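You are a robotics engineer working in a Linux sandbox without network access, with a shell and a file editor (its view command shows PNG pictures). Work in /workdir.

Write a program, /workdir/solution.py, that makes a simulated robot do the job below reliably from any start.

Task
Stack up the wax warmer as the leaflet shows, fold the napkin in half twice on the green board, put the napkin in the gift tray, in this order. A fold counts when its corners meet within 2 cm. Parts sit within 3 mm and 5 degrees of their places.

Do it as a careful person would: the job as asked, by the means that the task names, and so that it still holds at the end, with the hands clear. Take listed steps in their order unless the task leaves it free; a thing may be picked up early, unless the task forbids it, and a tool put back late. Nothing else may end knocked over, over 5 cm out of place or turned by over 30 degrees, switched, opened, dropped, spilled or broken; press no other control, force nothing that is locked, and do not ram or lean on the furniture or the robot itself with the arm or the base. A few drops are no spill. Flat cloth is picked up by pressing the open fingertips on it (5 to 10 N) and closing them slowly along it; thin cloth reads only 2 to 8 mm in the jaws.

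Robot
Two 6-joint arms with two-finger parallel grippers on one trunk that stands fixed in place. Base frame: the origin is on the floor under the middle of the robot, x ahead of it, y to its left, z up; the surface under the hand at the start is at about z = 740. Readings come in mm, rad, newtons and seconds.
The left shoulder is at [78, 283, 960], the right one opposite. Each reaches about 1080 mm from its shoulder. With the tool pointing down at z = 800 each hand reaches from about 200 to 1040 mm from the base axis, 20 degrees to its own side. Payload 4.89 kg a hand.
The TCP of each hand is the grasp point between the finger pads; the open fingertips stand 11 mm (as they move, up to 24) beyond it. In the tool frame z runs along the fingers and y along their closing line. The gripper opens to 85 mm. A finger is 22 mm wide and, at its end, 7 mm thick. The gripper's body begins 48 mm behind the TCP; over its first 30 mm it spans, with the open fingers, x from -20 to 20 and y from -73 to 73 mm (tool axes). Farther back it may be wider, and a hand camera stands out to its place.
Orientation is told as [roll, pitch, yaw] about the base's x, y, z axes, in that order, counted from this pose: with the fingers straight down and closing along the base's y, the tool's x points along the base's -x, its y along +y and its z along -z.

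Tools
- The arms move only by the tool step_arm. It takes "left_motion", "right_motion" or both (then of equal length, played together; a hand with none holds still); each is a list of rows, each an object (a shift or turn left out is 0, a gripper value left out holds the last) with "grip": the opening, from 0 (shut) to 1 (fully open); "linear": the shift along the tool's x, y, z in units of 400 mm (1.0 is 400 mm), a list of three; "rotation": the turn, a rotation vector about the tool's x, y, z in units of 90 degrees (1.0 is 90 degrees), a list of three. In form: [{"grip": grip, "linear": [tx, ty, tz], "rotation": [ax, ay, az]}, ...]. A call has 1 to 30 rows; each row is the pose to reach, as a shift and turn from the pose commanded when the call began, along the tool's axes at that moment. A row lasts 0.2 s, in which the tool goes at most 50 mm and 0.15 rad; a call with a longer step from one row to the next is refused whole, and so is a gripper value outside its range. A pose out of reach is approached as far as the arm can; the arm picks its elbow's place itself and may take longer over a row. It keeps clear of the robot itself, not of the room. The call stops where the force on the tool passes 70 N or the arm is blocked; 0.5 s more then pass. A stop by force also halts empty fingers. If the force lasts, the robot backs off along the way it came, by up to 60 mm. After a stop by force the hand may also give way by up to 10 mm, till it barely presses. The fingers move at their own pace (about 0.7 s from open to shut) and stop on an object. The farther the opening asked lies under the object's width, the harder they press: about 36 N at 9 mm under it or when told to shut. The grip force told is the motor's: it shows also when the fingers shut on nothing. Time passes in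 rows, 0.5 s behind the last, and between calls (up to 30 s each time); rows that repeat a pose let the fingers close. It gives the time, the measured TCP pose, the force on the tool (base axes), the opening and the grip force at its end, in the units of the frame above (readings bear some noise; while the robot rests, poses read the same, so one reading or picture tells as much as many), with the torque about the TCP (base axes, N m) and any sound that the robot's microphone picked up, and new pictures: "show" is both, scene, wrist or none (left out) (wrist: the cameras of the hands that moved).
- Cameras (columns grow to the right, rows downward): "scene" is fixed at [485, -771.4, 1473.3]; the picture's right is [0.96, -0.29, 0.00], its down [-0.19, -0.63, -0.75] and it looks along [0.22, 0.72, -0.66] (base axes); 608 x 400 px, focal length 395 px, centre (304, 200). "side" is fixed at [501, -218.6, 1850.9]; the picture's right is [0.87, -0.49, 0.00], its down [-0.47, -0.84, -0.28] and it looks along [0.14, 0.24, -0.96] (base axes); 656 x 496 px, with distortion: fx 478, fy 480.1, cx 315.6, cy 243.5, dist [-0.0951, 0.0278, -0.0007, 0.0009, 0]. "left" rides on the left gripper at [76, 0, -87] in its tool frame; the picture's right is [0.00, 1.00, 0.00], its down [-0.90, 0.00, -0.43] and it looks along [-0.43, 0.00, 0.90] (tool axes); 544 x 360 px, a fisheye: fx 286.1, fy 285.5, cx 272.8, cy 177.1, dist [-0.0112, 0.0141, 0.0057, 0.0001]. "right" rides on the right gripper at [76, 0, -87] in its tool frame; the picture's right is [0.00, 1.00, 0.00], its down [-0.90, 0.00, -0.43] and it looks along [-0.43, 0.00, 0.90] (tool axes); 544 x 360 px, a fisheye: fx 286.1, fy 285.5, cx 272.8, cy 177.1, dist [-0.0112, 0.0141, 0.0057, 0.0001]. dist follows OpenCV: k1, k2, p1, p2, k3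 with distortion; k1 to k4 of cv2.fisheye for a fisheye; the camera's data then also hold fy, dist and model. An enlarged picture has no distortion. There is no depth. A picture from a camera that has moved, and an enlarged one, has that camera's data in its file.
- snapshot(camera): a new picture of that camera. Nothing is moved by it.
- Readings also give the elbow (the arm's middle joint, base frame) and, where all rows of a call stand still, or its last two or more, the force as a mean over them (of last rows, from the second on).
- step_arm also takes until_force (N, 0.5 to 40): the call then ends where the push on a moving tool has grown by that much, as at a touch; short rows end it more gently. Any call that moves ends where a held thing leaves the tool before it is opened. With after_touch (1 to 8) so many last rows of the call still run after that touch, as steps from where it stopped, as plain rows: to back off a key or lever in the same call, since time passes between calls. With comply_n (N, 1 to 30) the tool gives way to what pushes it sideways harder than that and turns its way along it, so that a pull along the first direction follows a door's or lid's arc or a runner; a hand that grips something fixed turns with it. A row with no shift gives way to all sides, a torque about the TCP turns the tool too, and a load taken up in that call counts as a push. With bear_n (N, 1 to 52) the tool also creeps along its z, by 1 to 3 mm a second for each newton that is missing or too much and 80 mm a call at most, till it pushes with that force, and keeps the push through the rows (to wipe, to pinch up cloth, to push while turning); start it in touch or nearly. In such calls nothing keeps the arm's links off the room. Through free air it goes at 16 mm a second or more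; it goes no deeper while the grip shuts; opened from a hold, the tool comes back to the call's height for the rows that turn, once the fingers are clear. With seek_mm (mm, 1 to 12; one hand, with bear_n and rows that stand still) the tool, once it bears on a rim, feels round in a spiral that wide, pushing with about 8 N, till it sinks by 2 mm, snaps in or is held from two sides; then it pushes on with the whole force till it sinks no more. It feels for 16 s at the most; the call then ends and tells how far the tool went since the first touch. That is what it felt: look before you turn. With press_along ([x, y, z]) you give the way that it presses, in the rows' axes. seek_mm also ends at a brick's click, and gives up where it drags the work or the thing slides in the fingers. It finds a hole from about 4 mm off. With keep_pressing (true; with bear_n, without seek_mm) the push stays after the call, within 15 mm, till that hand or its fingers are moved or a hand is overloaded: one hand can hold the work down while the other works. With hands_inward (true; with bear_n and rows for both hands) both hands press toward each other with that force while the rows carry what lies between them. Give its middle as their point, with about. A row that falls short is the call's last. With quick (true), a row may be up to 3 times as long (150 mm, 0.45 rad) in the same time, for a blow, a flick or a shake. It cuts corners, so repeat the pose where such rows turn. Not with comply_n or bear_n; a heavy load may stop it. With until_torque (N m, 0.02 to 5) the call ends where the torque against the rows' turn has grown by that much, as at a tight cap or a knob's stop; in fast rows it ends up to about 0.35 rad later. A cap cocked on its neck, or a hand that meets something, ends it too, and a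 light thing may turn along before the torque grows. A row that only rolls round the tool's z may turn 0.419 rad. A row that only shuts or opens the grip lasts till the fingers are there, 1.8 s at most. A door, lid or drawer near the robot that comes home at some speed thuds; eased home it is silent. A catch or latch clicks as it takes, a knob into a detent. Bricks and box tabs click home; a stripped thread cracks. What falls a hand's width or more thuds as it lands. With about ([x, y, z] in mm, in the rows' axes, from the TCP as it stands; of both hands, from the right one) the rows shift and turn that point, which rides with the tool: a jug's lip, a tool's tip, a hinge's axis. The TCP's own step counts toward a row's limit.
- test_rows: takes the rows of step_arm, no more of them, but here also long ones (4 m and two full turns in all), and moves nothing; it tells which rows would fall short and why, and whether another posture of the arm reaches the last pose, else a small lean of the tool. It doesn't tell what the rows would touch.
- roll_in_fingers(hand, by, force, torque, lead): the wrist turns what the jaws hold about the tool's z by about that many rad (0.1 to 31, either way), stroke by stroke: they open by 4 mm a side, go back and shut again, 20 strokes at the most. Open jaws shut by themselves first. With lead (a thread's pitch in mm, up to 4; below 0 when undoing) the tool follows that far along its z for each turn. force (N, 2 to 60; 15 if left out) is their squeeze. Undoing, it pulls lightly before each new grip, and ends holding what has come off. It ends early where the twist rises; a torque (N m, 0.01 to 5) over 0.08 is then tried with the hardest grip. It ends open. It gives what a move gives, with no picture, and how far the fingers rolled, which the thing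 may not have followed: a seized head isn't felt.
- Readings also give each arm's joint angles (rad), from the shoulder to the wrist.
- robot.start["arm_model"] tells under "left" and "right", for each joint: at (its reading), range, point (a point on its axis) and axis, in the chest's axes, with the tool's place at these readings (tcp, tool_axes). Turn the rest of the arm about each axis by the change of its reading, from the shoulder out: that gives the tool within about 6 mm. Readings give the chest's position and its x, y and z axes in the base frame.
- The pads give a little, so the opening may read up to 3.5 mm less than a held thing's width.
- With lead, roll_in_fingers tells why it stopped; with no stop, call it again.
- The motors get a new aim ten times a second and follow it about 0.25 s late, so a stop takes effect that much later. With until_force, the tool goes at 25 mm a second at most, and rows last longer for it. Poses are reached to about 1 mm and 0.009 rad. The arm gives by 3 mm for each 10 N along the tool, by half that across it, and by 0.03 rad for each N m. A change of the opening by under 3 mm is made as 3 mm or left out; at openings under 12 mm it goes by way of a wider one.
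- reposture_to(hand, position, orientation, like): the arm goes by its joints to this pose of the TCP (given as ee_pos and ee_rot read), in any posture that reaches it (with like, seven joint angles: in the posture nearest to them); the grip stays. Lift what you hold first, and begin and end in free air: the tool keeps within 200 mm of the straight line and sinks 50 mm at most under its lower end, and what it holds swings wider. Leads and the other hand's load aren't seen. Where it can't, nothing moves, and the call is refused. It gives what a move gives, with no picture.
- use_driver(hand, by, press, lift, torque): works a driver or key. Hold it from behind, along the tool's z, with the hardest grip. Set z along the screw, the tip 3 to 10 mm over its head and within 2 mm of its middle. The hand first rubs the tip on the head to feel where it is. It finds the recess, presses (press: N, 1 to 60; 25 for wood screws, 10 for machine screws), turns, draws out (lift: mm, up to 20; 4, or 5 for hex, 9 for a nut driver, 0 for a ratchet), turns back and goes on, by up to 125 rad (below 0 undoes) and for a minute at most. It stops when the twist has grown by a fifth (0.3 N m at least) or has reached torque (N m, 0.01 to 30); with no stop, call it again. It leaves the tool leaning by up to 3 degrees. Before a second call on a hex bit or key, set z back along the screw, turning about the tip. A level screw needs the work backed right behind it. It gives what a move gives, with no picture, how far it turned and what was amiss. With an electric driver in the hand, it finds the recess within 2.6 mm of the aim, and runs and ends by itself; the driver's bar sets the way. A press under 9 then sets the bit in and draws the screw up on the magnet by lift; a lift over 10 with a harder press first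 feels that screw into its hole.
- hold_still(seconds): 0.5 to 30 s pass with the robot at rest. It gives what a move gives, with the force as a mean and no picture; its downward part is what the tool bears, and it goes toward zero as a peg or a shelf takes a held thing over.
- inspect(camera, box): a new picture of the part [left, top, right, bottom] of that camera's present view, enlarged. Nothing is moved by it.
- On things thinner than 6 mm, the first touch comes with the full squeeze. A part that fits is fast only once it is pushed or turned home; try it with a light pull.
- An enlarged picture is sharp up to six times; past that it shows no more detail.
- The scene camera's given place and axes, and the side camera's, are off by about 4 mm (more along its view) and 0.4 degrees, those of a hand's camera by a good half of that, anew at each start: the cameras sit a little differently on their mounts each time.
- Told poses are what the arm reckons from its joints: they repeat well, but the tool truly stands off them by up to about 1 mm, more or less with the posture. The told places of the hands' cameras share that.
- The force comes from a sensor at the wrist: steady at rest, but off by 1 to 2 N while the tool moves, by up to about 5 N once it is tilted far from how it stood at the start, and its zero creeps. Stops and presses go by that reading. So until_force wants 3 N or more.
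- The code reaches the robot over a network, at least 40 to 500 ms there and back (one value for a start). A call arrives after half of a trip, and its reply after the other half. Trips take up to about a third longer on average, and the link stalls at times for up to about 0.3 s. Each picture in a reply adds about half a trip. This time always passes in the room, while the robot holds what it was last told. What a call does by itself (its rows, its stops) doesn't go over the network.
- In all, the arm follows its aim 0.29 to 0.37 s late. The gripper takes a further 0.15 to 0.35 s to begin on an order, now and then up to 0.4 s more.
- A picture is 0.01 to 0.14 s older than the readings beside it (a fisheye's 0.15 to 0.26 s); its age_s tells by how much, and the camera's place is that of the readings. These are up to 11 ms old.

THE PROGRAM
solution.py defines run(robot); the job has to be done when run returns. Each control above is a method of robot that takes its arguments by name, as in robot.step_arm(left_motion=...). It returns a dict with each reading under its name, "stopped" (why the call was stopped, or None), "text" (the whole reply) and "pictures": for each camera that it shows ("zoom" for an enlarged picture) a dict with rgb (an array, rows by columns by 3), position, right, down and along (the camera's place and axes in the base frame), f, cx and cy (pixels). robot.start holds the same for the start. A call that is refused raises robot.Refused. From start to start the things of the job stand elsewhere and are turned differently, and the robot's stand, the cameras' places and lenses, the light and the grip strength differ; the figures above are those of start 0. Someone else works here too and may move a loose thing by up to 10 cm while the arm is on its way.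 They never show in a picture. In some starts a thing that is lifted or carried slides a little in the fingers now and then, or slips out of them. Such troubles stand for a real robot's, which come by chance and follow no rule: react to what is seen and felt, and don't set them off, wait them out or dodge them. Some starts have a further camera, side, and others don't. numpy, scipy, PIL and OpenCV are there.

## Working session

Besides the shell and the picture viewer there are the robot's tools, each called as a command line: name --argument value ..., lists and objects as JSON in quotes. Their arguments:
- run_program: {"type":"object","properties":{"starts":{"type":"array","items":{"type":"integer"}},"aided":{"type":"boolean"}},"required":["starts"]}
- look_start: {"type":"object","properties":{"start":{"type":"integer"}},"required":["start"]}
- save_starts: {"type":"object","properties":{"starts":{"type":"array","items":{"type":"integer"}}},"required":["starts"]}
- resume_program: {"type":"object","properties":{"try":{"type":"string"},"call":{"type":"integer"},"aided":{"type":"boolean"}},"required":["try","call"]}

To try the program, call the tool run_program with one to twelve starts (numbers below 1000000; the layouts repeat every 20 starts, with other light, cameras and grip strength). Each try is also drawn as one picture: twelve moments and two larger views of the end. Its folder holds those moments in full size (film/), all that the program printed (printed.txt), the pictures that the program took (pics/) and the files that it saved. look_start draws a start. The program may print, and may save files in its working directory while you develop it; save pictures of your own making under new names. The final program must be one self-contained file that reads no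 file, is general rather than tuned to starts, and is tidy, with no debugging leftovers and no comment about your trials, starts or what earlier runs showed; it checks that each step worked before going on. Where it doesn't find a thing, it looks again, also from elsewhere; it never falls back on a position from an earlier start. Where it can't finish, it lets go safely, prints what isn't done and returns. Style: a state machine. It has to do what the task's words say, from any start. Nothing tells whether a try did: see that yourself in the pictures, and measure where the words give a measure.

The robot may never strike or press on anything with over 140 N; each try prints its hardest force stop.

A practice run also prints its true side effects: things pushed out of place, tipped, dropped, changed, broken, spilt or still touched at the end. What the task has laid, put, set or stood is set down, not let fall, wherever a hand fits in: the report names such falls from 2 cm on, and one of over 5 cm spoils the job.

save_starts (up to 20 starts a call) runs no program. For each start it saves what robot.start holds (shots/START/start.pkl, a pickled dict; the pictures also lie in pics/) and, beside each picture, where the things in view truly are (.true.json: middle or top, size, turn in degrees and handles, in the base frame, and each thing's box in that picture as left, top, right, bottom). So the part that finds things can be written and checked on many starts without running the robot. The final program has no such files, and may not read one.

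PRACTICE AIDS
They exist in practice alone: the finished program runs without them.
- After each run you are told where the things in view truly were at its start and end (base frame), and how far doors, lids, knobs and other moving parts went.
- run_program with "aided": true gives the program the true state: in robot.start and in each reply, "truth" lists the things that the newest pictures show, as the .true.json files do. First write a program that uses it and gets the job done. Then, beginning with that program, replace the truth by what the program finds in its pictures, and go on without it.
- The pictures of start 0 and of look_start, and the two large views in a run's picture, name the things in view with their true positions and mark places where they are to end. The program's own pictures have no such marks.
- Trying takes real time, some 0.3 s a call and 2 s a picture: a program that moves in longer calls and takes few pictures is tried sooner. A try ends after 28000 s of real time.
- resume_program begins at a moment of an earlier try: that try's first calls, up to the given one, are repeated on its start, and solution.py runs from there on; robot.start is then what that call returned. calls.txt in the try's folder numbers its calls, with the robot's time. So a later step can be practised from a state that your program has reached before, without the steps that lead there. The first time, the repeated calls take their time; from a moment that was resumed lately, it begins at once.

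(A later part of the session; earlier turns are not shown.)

View /workdir/view/a.png

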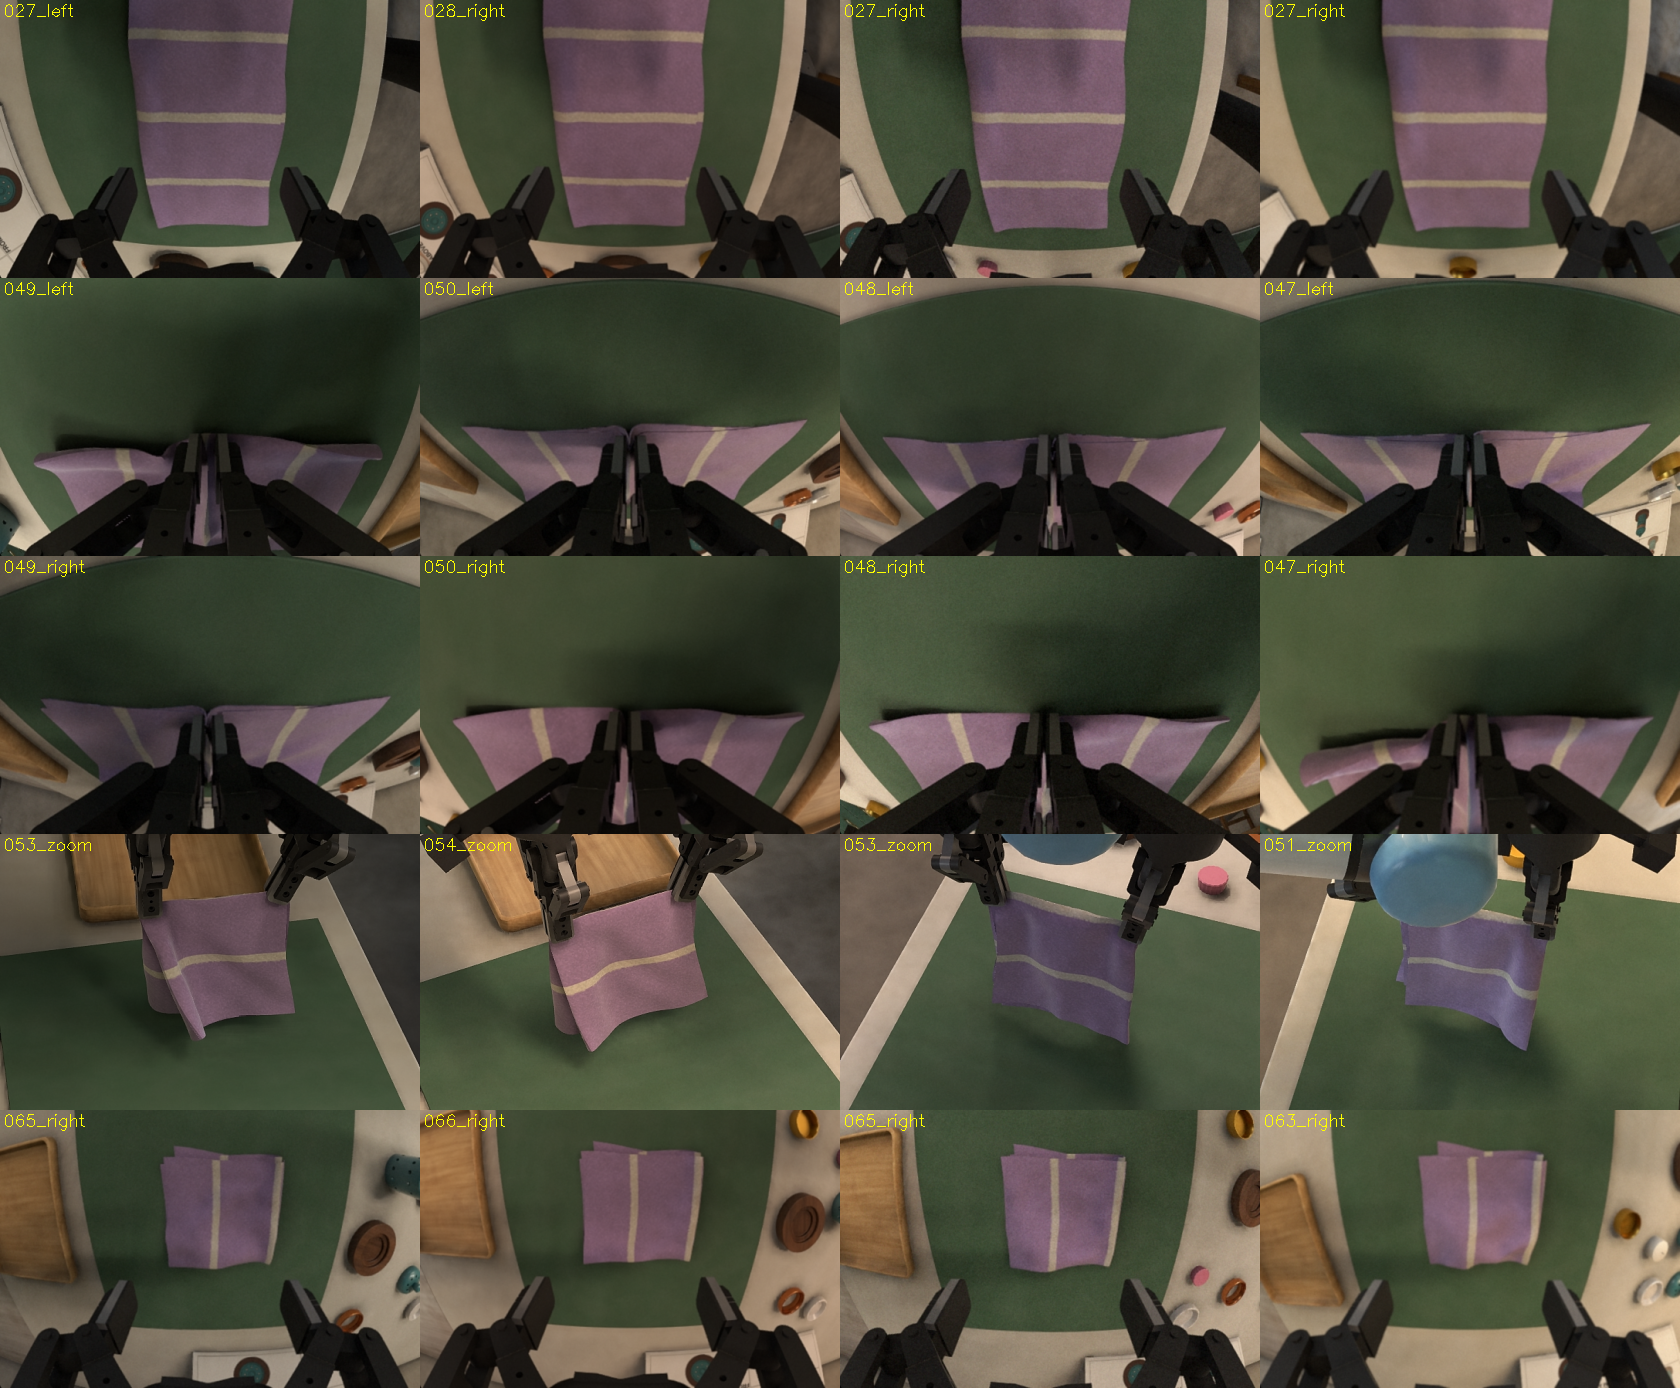

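```bash
cd /workdir && ls && cat base.py && cat cloth.py && cat solution.py
```

```text
base.py
cloth.py
counter.txt
dat.py
last.sh
lg.sh
log.txt
mont.py
pics
runs
shots
solution.py
start0
t1.py
t2.py
tr.py
v0.py
view
import numpy as np, cv2, math, pickle, json
from scipy.spatial.transform import Rotation as Rot
R0=np.diag([-1.,1.,-1.])
def rmat(rpy): return Rot.from_euler('xyz',rpy).as_matrix()@R0
def ori(yaw=0,pitch=0,roll=0): return rmat(np.radians([roll,pitch,yaw]))
class H:
    def __init__(s,robot):
        s.r=robot; s.last=robot.start; s.rd=dict(robot.start)
    def pose(s,h): return np.array(s.rd[h+'_ee_pos'],float), rmat(s.rd[h+'_ee_rot'])
    def upd(s,o):
        s.last=o; s.rd.update(o); return o
    def rows(s,h,p,R=None,grip=None,step=40.,rstep=0.13,n=None):
        p0,Rc=s.pose(h)
        if R is None: R=Rc
        d=Rc.T@(np.array(p,float)-p0); rv=Rot.from_matrix(Rc.T@R).as_rotvec()
        if n is None: n=max(1,int(math.ceil(max(np.linalg.norm(d)/step,np.linalg.norm(rv)/rstep))))
        rows=[]
        for i in range(1,n+1):
            r={'linear':list(d*i/n/400),'rotation':list(rv*i/n/(math.pi/2))}
            if grip is not None: r['grip']=grip
            rows.append(r)
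        return rows
    def move(s,h,p,R=None,grip=None,step=40.,rstep=0.13,n=None,hold=0,**kw):
        rows=s.rows(h,p,R,grip,step,rstep,n)
        if len(rows)>30:
            o=s.upd(s.r.step_arm(**{h+'_motion':rows[:25]})); s.guard(o); return s.move(h,p,R,grip,step,rstep,None,hold,**kw)
        rows+= [rows[-1]]*hold
        o=s.upd(s.r.step_arm(**{h+'_motion':rows},**kw))
        if o['stopped'] and 'as much as' not in o['stopped']: log('stopped',o['stopped'])
        return o
    def path(s,ways,**kw):
        """ways: {hand:[(p,R,grip),...]} one row per entry"""
        args={}
        for h,W in ways.items():
            p0,Rc=s.pose(h); rows=[]
            for p,R,gr in W:
                r={'linear':list(Rc.T@(np.array(p,float)-p0)/400),'rotation':list(Rot.from_matrix(Rc.T@R).as_rotvec()/(math.pi/2))}
                if gr is not None: r['grip']=float(gr)
                rows.append(r)
            args[h+'_motion']=rows
        o=s.upd(s.r.step_arm(**args,**kw))
        if o['stopped']: log('stopped',o['stopped'])
        return o
    def both(s,goals,step=40.,rstep=0.13,hold=0,**kw):
        """goals: {hand:(p,R,grip)}"""
        n=1
        for h,(p,R,gr) in goals.items():
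            p0,Rc=s.pose(h)
            n=max(n,int(math.ceil(max(np.linalg.norm(np.array(p)-p0)/step,np.linalg.norm(Rot.from_matrix(Rc.T@R).as_rotvec())/rstep))))
        ways={}
        for h,(p,R,gr) in goals.items():
            p0,Rc=s.pose(h); rv=Rot.from_matrix(Rc.T@R).as_rotvec()
            W=[(p0+(np.array(p)-p0)*i/n,Rc@Rot.from_rotvec(rv*i/n).as_matrix(),gr) for i in range(1,n+1)]
            ways[h]=W+[W[-1]]*hold
        if n+hold>30:
            s.guard(s.path({h:W[:25] for h,W in ways.items()})); return s.both(goals,step,rstep,hold,**kw)
        return s.path(ways,**kw)
    def guard(s,o):
        s.n=getattr(s,'n',0)+1
        if o['stopped'] or s.n>40: raise RuntimeError(str(o['stopped']))
    def grip(s,hands,vals,**kw):
        o=s.upd(s.r.step_arm(**{h+'_motion':[{'grip':float(v)} for v in vals] for h in hands},**kw))
        if o['stopped']: log('stopped',o['stopped'])
        return o
    def st(s,tag,hands=('left','right')):
        log(tag,s.rd['clock'],*[(h[0],s.rd[h+'_ee_pos'],s.rd[h+'_wrist_force'],s.rd[h+'_finger_gap'],s.rd[h+'_gripper_force']) for h in hands])
    def scene(s,c,half=170,cam='scene'):
        P=s.r.start['pictures'][cam] if cam in s.r.start.get('pictures',{}) else s.r.snapshot(camera=cam)['pictures'][cam]
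        d=np.array(c,float)-P['position']; z=d@P['along']; u=P['cx']+P['f']*(d@P['right'])/z; v=P['cy']+P['f']*(d@P['down'])/z; r=P['f']*half/z
        h,w=P['rgb'].shape[:2]
        o=s.upd(s.r.inspect(camera=cam,box=[int(max(0,u-r)),int(max(0,v-r)),int(min(w,u+r)),int(min(h,v+r))]))
        for t in o.get('truth',[]):
            pass
        return o
_lf=open('log.txt','w')
def log(*a):
    print(*a,file=_lf,flush=True)
def unit(v): v=np.array(v,float); return v/np.linalg.norm(v)
import os,re,time
def startno():
    m=re.search(r'start(\d+)',os.getcwd()); return int(m.group(1)) if m else -1
up=np.array([0,0,1.])
def tipext(gap): return float(np.interp(gap,[0,17,33,42,58,70,85],[24,24,23,22,19.5,16.5,11]))
def nap(o):
    for t in o.get('truth',[]):
        if t['name']=='napkin': return t
def lognap(g,tag=''):
    t=nap(g.last)
    if t:
        C=np.array(t['own_corners']); D=np.linalg.norm(C[:,None,:2]-C[None,:,:2],axis=2)
        log('   nap',tag,C.astype(int).tolist(),t['top_z'],t['lies_open'],'d',[int(D[i,j]) for i in range(4) for j in range(i)])
def Rz(a): return Rot.from_euler('z',a,degrees=True).as_matrix()
def about(axis,deg): return Rot.from_rotvec(unit(axis)*math.radians(deg)).as_matrix()
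def stretch(h,p,R):
    """distance shoulder->wrist1 (max 817)"""
    s=1 if h=='left' else -1
    B=np.array([60,420*s,960.]); W=np.array(p)-R[:,2]*242-B
    r=math.hypot(W[0],W[1]); th=math.atan2(W[1],W[0])+s*math.asin(138/r)*0
    # lateral offset of the wrist centre: -138+138+... 
    off=-s*134.0
    th=math.atan2(W[1],W[0])-math.asin(off/r)
    a=np.array([-math.sin(th),math.cos(th),0]); ax=unit(np.cross(R[:,2],a))
    Wp=W-a*(W@a)-ax*100
    return float(np.linalg.norm(Wp))
def corners(g):
    t=nap(g.last) or nap(g.r.start); return np.array(t['own_corners'])
def tcp(tip,R,gap=0):
    """TCP so that the lowest edge of the fingertips is at tip's height"""
    return np.array(tip)-R[:,2]*tipext(gap)+up*(11*abs(R[2,0])+(7+gap/2)*abs(R[2,1])),R,None
def counter():
    f='/workdir/counter.txt'; n=int(open(f).read()); open(f,'w').write(str(n+1)); return n
ZB=745.; SG={'left':1,'right':-1}
def thing(g,name):
    for src in (g.last,g.r.start):
        for t in src.get('truth',[]):
            if t['name']==name and ('top' in t or name not in('gift tray','green board')): return t
def ends(g,H): return {h:g.pose(h) for h in H}
def press(g,hands,F):
    f0={h:g.rd[h+'_wrist_force'][2] for h in hands}
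    dz={h:7. for h in hands}
    for i in range(7):
        g.path({h:[(g.pose(h)[0]-up*dz[h]*k/3,g.pose(h)[1],None) for k in (1,2,3,3,3)] for h in hands})
        f={h:g.rd[h+'_wrist_force'][2]-f0[h] for h in hands}
        if all(abs(f[h]-F)<1.5 for h in hands): break
        dz={h:(2.5 if f[h]<1.5 else (F-f[h])*.35) for h in hands}
    log('press',i,f)
def pinch(g,G,Rs,op=40,F=7,z=ZB,shift=None,end=0,**kw):
    kw.pop('x',0)
    G={h:np.array([G[h][0],G[h][1],z]) for h in G}
    g.both({h:tcp(G[h]+up*45,Rs[h])[:2]+(op/85,) for h in G})
    g.both({h:tcp(G[h]+up*6,Rs[h]) for h in G},hold=2); g.st('above',G)
    press(g,G,F); g.st('bear',G)
    gaps=list(np.arange(op-4,11,-4))+([6,0,0,0] if end==0 else [end]*3)
    Q=ends(g,G); sh=np.zeros(3) if shift is None else shift
    g.path({h:[(Q[h][0]-Q[h][1][:,2]*(tipext(x)-tipext(op))+sh*(1-x/op),Q[h][1],x/85) for x in gaps] for h in G}); g.grip(G,[end/85]*6,**kw); g.st('shut',G); lognap(g)
    return {h:G[h]+sh for h in G}
def tension(g,a,b,most=10):
    d=unit((g.pose(a)[0]-g.pose(b)[0])*[1,1,0]); tot=0
    F=lambda: (np.array(g.rd[b+'_wrist_force'])-g.rd[a+'_wrist_force'])@d/2
    f0=F()
    while tot<most:
        g.path({h:[(g.pose(h)[0]+d*s,g.pose(h)[1],None)]*3 for h,s in((a,1),(b,-1))}); tot+=2
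        if F()-f0>1.5: break
    log('tension',tot,round(f0,1),round(F(),1)); lognap(g)
    return d*tot/2
def lay(g,S,Rs,dv,Hh,L,a1=0,zb=ZB,zend=7,n=24):
    ax=np.cross(up,dv); W={}
    g.both({h:tcp(np.array([*S[h][:2],zb+Hh]),about(ax,a1)@Rs[h]) for h in S},step=10,rstep=.06,hold=4); lognap(g,'prelay')
    for h in S:
        W[h]=[]
        for t in np.linspace(0,1,n+1)[1:]:
            q=S[h]+dv*np.interp(t,[0,.3,1],[0,.3*L,L]); q[2]=zb+np.interp(t,[0,.3,1],[Hh,Hh*.72,zend])
            W[h].append(tcp(q,about(ax,a1)@Rs[h]))
    g.path(W); g.st('laid',S); lognap(g)
def release(g,hands,op=34):
    Q=ends(g,hands)
    g.path({h:[(Q[h][0]+up*(2+op/8*abs(Q[h][1][2,1]))*min(i,4),Q[h][1],op/85*min(i,4)/4) for i in range(1,7)] for h in hands})
    g.both({h:(g.pose(h)[0]+up*50,Q[h][1],None) for h in hands},step=12); lognap(g,'free')

D=[]
def look(g,h,tag):
    g.upd(g.r.hold_still(seconds=.5)); g.upd(g.r.snapshot(camera=h)); P=dict(g.last['pictures'][h]); P['rgb']=cv2.imencode('.png',P['rgb'])[1]
    D.append(dict(tag=tag,pic=P,pose=g.pose(h),gap=g.rd[h+'_finger_gap'],truth={t['name']:t for t in g.last.get('truth',[])},hand=h)); pickle.dump(D,open('data.pkl','wb'))
def rel(g,tag,ex,order):
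    C=corners(g)[order]; ey=np.cross(up,ex); d=C-C[0]
    log('REL',tag,[(int(round(x@ex)),int(round(x@ey))) for x in d[1:]],'max',int(np.linalg.norm(C[:,None,:2]-C[None,:,:2],axis=2).max()))

exec(open('/workdir/v0.py').read())
def scan(g,h,p,ex,yaw):
    """outline along ex through p, and the stripe's offset near both ends, from two opposite yaws"""
    out=[]; ey=np.cross(up,ex)
    for y in (yaw+90,yaw-90):
        g.move(h,p+up*100,ori(yaw)); g.move(h,p+up*100,ori(y),grip=1); look(g,h,'edge'); v=View(g.last['pictures'][h],g.pose(h),85)
        def line(o,d,s,side): 
            uv=v.project(o+s[:,None,None]*d+np.array(side)[:,None]*np.cross(up,d)).astype(np.float32)
            return np.log(cv2.remap(v.rgb,uv,None,cv2.INTER_LINEAR)+8.).mean(1)
        s=np.arange(-100,100,.25); L=line(p,ex,s,[-24,-20,-16,16,20,24.]); b=L[:,2]+L[:,0]-2*L[:,1]
        k=np.nonzero(b>(b[300:500].mean()+min(b[:20].mean(),b[-20:].mean()))/2)[0]; k=np.split(k,np.nonzero(np.diff(k)>8)[0]+1); k=max(k,key=len); e=[s[k[0]],s[k[-1]]]
        for x in (e[0]+20,e[1]-20):
            t=np.arange(-25,25,.25); L=line(p+ex*x,ey,t,[-3,0,3.]); b=L[:,1]-L[:,2]; e.append(t[b>(b.max()+np.median(b))/2].mean())
        out.append(e)
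    log('scan',np.round(out,1).tolist()); g.move(h,p+up*120,ori(yaw)); return np.mean(out,0)
def fold1(g,B,P):
    C=corners(g); fi=sorted(np.argsort(C[:,0])[2:],key=lambda i:-C[i,1]); ni=sorted(np.argsort(C[:,0])[:2],key=lambda i:-C[i,1])
    far=C[fi]; near=C[ni]; order=[fi[0],ni[0],fi[1],ni[1]]
    l,r=(far[0]+near[0])/2,(far[1]+near[1])/2; ey=unit((l-r)*[1,1,0]); ex=np.cross(ey,up); yaw=math.degrees(math.atan2(ex[1],ex[0]))
    G={'left':l-ey*20+ex*P['b1'],'right':r+ey*10+ex*P['b1']}; Hh=145
    Rs={h:ori(yaw+90) for h in G}; w=np.linalg.norm(G['left']-G['right'])/2
    g.both({h:tcp(G[h]+up*130,Rs[h]) for h in G})
    G=pinch(g,G,Rs); log('GAP1',[g.rd[h+'_finger_gap'] for h in G])
    g.both({h:tcp(G[h]+up*Hh,Rs[h]) for h in G},step=12); lognap(g,'hang')
    ex=np.array([1.,0,0]); S={h:np.array([B[0]-125,B[1]-15+w*SG[h],ZB]) for h in G}; Rs={h:ori(90) for h in G}
    lay(g,S,Rs,ex,Hh,150); release(g,G)
    g.both({'right':(B+[-150,-330,280],ori(0),1),'left':(B+[-150,330,280],ori(0),1)},show='scene')
    return order
def fold2(g,B,P,order):
    fh,nh=('left','right') if B[1]>0 else ('right','left')
    g.move(fh,B+[-80,0,220],ori(0,10)); look(g,fh,'strip')
    C=corners(g)[order]; log('F1',np.round(C[1]-C[0])[:2],np.round(C[3]-C[2])[:2])
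    l=(C[0]+C[1])/2; r=(C[2]+C[3])/2; ey=unit((l-r)*[1,1,0]); ex=np.cross(ey,up); yaw=math.degrees(math.atan2(ex[1],ex[0]))
    m=(l+r)/2+ex*68; m[2]=746; e0,e1,s0,s1=scan(g,fh,m,ex,yaw); t=P['t']
    G={nh:m+ex*(e0+P['fi']+11*math.cos(math.radians(t)))+ey*s0*P['st'],fh:m+ex*(e1-P['ni'])+ey*s1*P['st']}; Rs={fh:ori(yaw+180,P['ft']),nh:ori(yaw,-t)}
    g.move(fh,G[fh]+up*160,ori(-90*SG[fh]))
    g.both({h:tcp(G[h]+up*160+ey*(SG[h]*200 if h==nh else 0),Rs[h]) for h in G})
    g.guard(g.both({h:tcp(G[h]+up*110,Rs[h])[:2]+(P['op']/85,) for h in G}))
    G=pinch(g,G,Rs,op=P['op'],F=P['F'],z=ZB+2,end=P['end'],show='wrist'); log('GAP2',fh,[g.rd[h+'_finger_gap'] for h in G]); Hh=147
    g.both({h:tcp(G[h]+up*40,Rs[h]) for h in G},step=6); log('GAP2',fh,[g.rd[h+'_finger_gap'] for h in G])
    g.both({h:tcp(G[h]+up*Hh,Rs[h]) for h in G},step=12); g.scene(m+up*70,130); rel(g,'hang',ex,order); lognap(g,'hang')
    if corners(g)[:,2].min()<750 and np.ptp(corners(g)[:,0])>35: return
    d=tension(g,fh,nh) if P['ten'] else 0*ex
    S={h:G[h]-ey*75+d*(1 if h==fh else -1) for h in G}
    lay(g,S,Rs,ey,Hh,150,zend=10,a1=P['a2']); release(g,G)
    q=(S['left']+S['right'])/2+ey*150
    g.both({h:tcp(G[h]+up*190+ey*SG[h]*170,Rs[h]) for h in G})
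    g.move(fh,g.pose(fh)[0],ori(-90*SG[fh]))
    g.both({'left':(B+[-200,330,280],ori(0),1),'right':(q+[0,-70,170],ori(0),1)}); look(g,'right','quarter'); rel(g,'F2',ex,order)
    return q,ex,ey,yaw
exec(open('/workdir/base.py').read()); exec(open('/workdir/cloth.py').read())
def run(robot):
    g=H(robot); v=startno()//20%4
    P=dict(b1=0,fi=4,ni=10,t=26,ft=0,op=40,F=7,ten=0,a2=0,end=0,st=1)
    P.update([dict(),dict(fi=7),dict(fi=1,t=14,ft=-10),dict(st=0.5)][v]); log(P)
    B=np.array(thing(g,'green board')['top'])
    order=fold1(g,B,P); fold2(g,B,P,order)
```

```bash
cd /workdir && cat v0.py && cat t1.py && cat dat.py && cat tr.py && cat mont.py && cat last.sh lg.sh
```

```text
import numpy as np, cv2, math
from scipy.spatial.transform import Rotation
from scipy.optimize import least_squares
from scipy import ndimage
UP=np.array([0,0,1.])
class View:
    def __init__(s,pic,pose,gap,mount=np.zeros(6)):
        s.rgb=pic['rgb']; s.tcp,s.tool=pose; s.gap=gap; s.pic=pic
        s.f=np.array([pic['f'],pic.get('fy',pic['f'])]); s.c=np.array([pic['cx'],pic['cy']]); s.dist=pic['dist'] if pic.get('model')=='fisheye' else None
        s.remount(mount); s._g={}
    def remount(s,m):
        p=s.pic; s.eye=np.array(p['position'])+s.tool@m[:3]
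        s.axes=Rotation.from_rotvec(s.tool@m[3:]).as_matrix()@np.array([p['right'],p['down'],p['along']]).T
    def project(s,P):
        d=(np.asarray(P)-s.eye)@s.axes
        if s.dist is None: return s.c+s.f*d[...,:2]/np.maximum(d[...,2:],1e-3)
        r=np.hypot(d[...,0],d[...,1])+1e-9; t=np.arctan2(r,d[...,2]); t2=np.minimum(t,1.4)**2; k=s.dist
        return s.c+s.f*d[...,:2]*(t*(1+t2*(k[0]+t2*(k[1]+t2*(k[2]+t2*k[3]))))/r)[...,None]
    def grad(s,sig):
        if sig not in s._g:
            L=cv2.GaussianBlur(np.log(s.rgb.astype(np.float32)+20),(0,0),sig)
            s._g[sig]=(cv2.Sobel(L,-1,1,0,scale=sig/8),cv2.Sobel(L,-1,0,1,scale=sig/8))
        return s._g[sig]
    def across(s,uv,n,sig):
        gx,gy=s.grad(sig); sh=uv.shape[:-1]; m=uv.reshape(-1,sh[-1],2).astype(np.float32)
        a=cv2.remap(gx,m,None,cv2.INTER_LINEAR).reshape(*sh,3); b=cv2.remap(gy,m,None,cv2.INTER_LINEAR).reshape(*sh,3)
        return np.linalg.norm(a*n[...,:1]+b*n[...,1:],axis=-1),np.linalg.norm(a*n[...,1:]-b*n[...,:1],axis=-1)
A=np.linspace(0,2*np.pi,120,endpoint=False); RAD=np.c_[np.cos(A),np.sin(A),0*A]; TAN=np.c_[-np.sin(A),np.cos(A),0*A]
def ringscore(v,P,T,sig,k=.004):
    uv=v.project(P); t=v.project(P+T*.5)-uv; t/=np.linalg.norm(t,axis=-1,keepdims=True); n=t[...,::-1]*[1,-1]
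    a,b=v.across(uv,n,sig); return np.maximum(a-b,0)
from dat import *; from v0 import *
import itertools
def search(v,c,rings,span,step,sig,dz=(0,)):
    P=np.vstack([RAD*r+UP*z for r,z in rings]); T=np.vstack([TAN]*len(rings))
    o=np.arange(-span,span+1e-6,step); G=np.array(list(itertools.product(o,o,dz)))
    s=ringscore(v,c+G[:,None]+P,T,sig); s=(s/(s+.03)).mean(1); i=s.argmax(); return c+G[i],s[i]
def fit(v,c,rings,z=True):
    c,s=search(v,c,rings,5,.5,2.5,np.arange(-4,4.1,2) if z else (0,))
    c,s=search(v,c,rings,.8,.2,1.2,np.arange(-1.5,1.6,.5) if z else (0,))
    return search(v,c,rings,.2,.05,1.2,np.arange(-.4,.41,.1) if z else (0,))
def calib(D):
    E=[e for e in D if e['tag']=='calib']; V=[View(e['pic'],e['pose'],e['gap']) for e in E]
    F=np.array([*E[0]['truth']['warmer foot']['centre'][:2],740.])
    M=[(fit(v,F,[(46,19)])[0]-v.eye)@v.axes for v in V]
    def res(x):
        r=[]
        for v,m in zip(V,M):
            v.remount(x[:6]); r+=list((v.eye+v.axes@m-[x[6],x[7],740])/[.1,.1,.4])
        return np.r_[r,x[:3]/2,x[3:6]/.004]
    o=least_squares(res,np.r_[np.zeros(6),F[:2]])
    print('mount',np.round(o.x[:3],1),np.round(np.degrees(o.x[3:6]),2),'F err',np.round(o.x[6:]-F[:2],2),np.round(o.fun[:12],1)); return o.x[:6]
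MAIN={'warmer foot':(46,19),'tealight cup':(21.5,18),'tealight':(19,24),'warmer sleeve':(29,69),'copper collar':(29,18),'melting dish':(29,19),'wax tart':(16.6,15),'pierced dome':(32,8)}
if __name__=='__main__':
  EM={n:0 for n in MAIN}
  for d in sorted(glob.glob('runs/016*')):
    D=load(d); m=calib(D); out=[]
    for n,(r0,z0) in MAIN.items():
        e=[e for e in D if e['tag']==('lookz '+n if n!='warmer foot' else 'calib')][-1 if n!='warmer foot' else 0]
        v=View(e['pic'],e['pose'],e['gap'],m); c0=np.array([*e['truth'][n]['centre'][:2],740.])
        c,s=fit(v,c0,[(r0,z0)],False); out.append(np.round(c-c0,1)[:2].tolist())
        rs=np.arange(3,r0+2,.25); zs=np.arange(-2,72 if z0>50 else 43 if r0==32 else 26,.5)
        M=[]
        for z in zs:
            s=ringscore(v,c+rs[:,None,None]*RAD+UP*z,TAN,1.2); M.append((s/(s+.02)).mean(1))
        EM[n]=EM[n]+np.array(M)/6
    print(out)
  for n,M in EM.items():
    pk=np.argwhere((M==ndimage.maximum_filter(M,(5,3)))&(M>.15)); pk=sorted(pk,key=lambda p:-M[tuple(p)])[:9]
    print(n,[(float(3+.25*p[1]),float(-2+.5*p[0]),round(float(M[tuple(p)]),2)) for p in pk])
import pickle,cv2,numpy as np,glob
from mont import mont
def load(d):
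    D=pickle.load(open(d+'/data.pkl','rb'))
    for e in D: e['pic']['rgb']=cv2.imdecode(e['pic']['rgb'],cv2.IMREAD_UNCHANGED)
    return D
def bgr(e): return np.ascontiguousarray(e['pic']['rgb'][...,::-1])
import json,glob,pickle
def truth(s):
    out={}
    for f in sorted(glob.glob(f'/workdir/shots/{s}/pics/*.true.json')):
        for t in json.load(open(f))['things']:
            out.setdefault(t['name'],t)
    return out
def start(s): return pickle.load(open(f'/workdir/shots/{s}/start.pkl','rb'))
import sys,cv2,numpy as np,os
def mont(files,out,cols=3,w=540,labels=None):
    ims=[]
    for i,f in enumerate(files):
        im=cv2.imread(f) if isinstance(f,str) else f
        k=w/im.shape[1]; im=cv2.resize(im,None,fx=k,fy=k,interpolation=cv2.INTER_AREA if k<1 else cv2.INTER_CUBIC)
        lab=labels[i] if labels else (os.path.basename(f)[:-4] if isinstance(f,str) else str(i))
        cv2.putText(im,lab,(3,16),0,0.55,(0,255,255),1); ims.append(im[:,:w])
    rows=[]
    for i in range(0,len(ims),cols):
        r=ims[i:i+cols]; h=max(x.shape[0] for x in r)
        c=np.zeros((h,w*cols,3),np.uint8)
        for j,x in enumerate(r): c[:x.shape[0],j*w:j*w+x.shape[1]]=x
        rows.append(c)
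    cv2.imwrite(out,np.vstack(rows))
if __name__=='__main__':
    mont(sys.argv[4:],sys.argv[1],int(sys.argv[2]),int(sys.argv[3]))
#!/bin/bash
# usage: last.sh nruns pattern cols width
F=""
for d in $(ls -d /workdir/runs/* | sort -V | tail -$1); do echo $d
cat $d/log.txt | cut -c1-200
F="$F $(ls $d/pics/*.png | grep -v /000_ | grep -E "${2:-.}")"
done
python3 /workdir/mont.py /workdir/view/a.png ${3:-4} ${4:-400} $F
#!/bin/bash
for d in $(ls -d /workdir/runs/* | sort -V | tail -$1); do echo "== $d"; grep -E "${2:-.}" $d/log.txt | cut -c1-170; done
```

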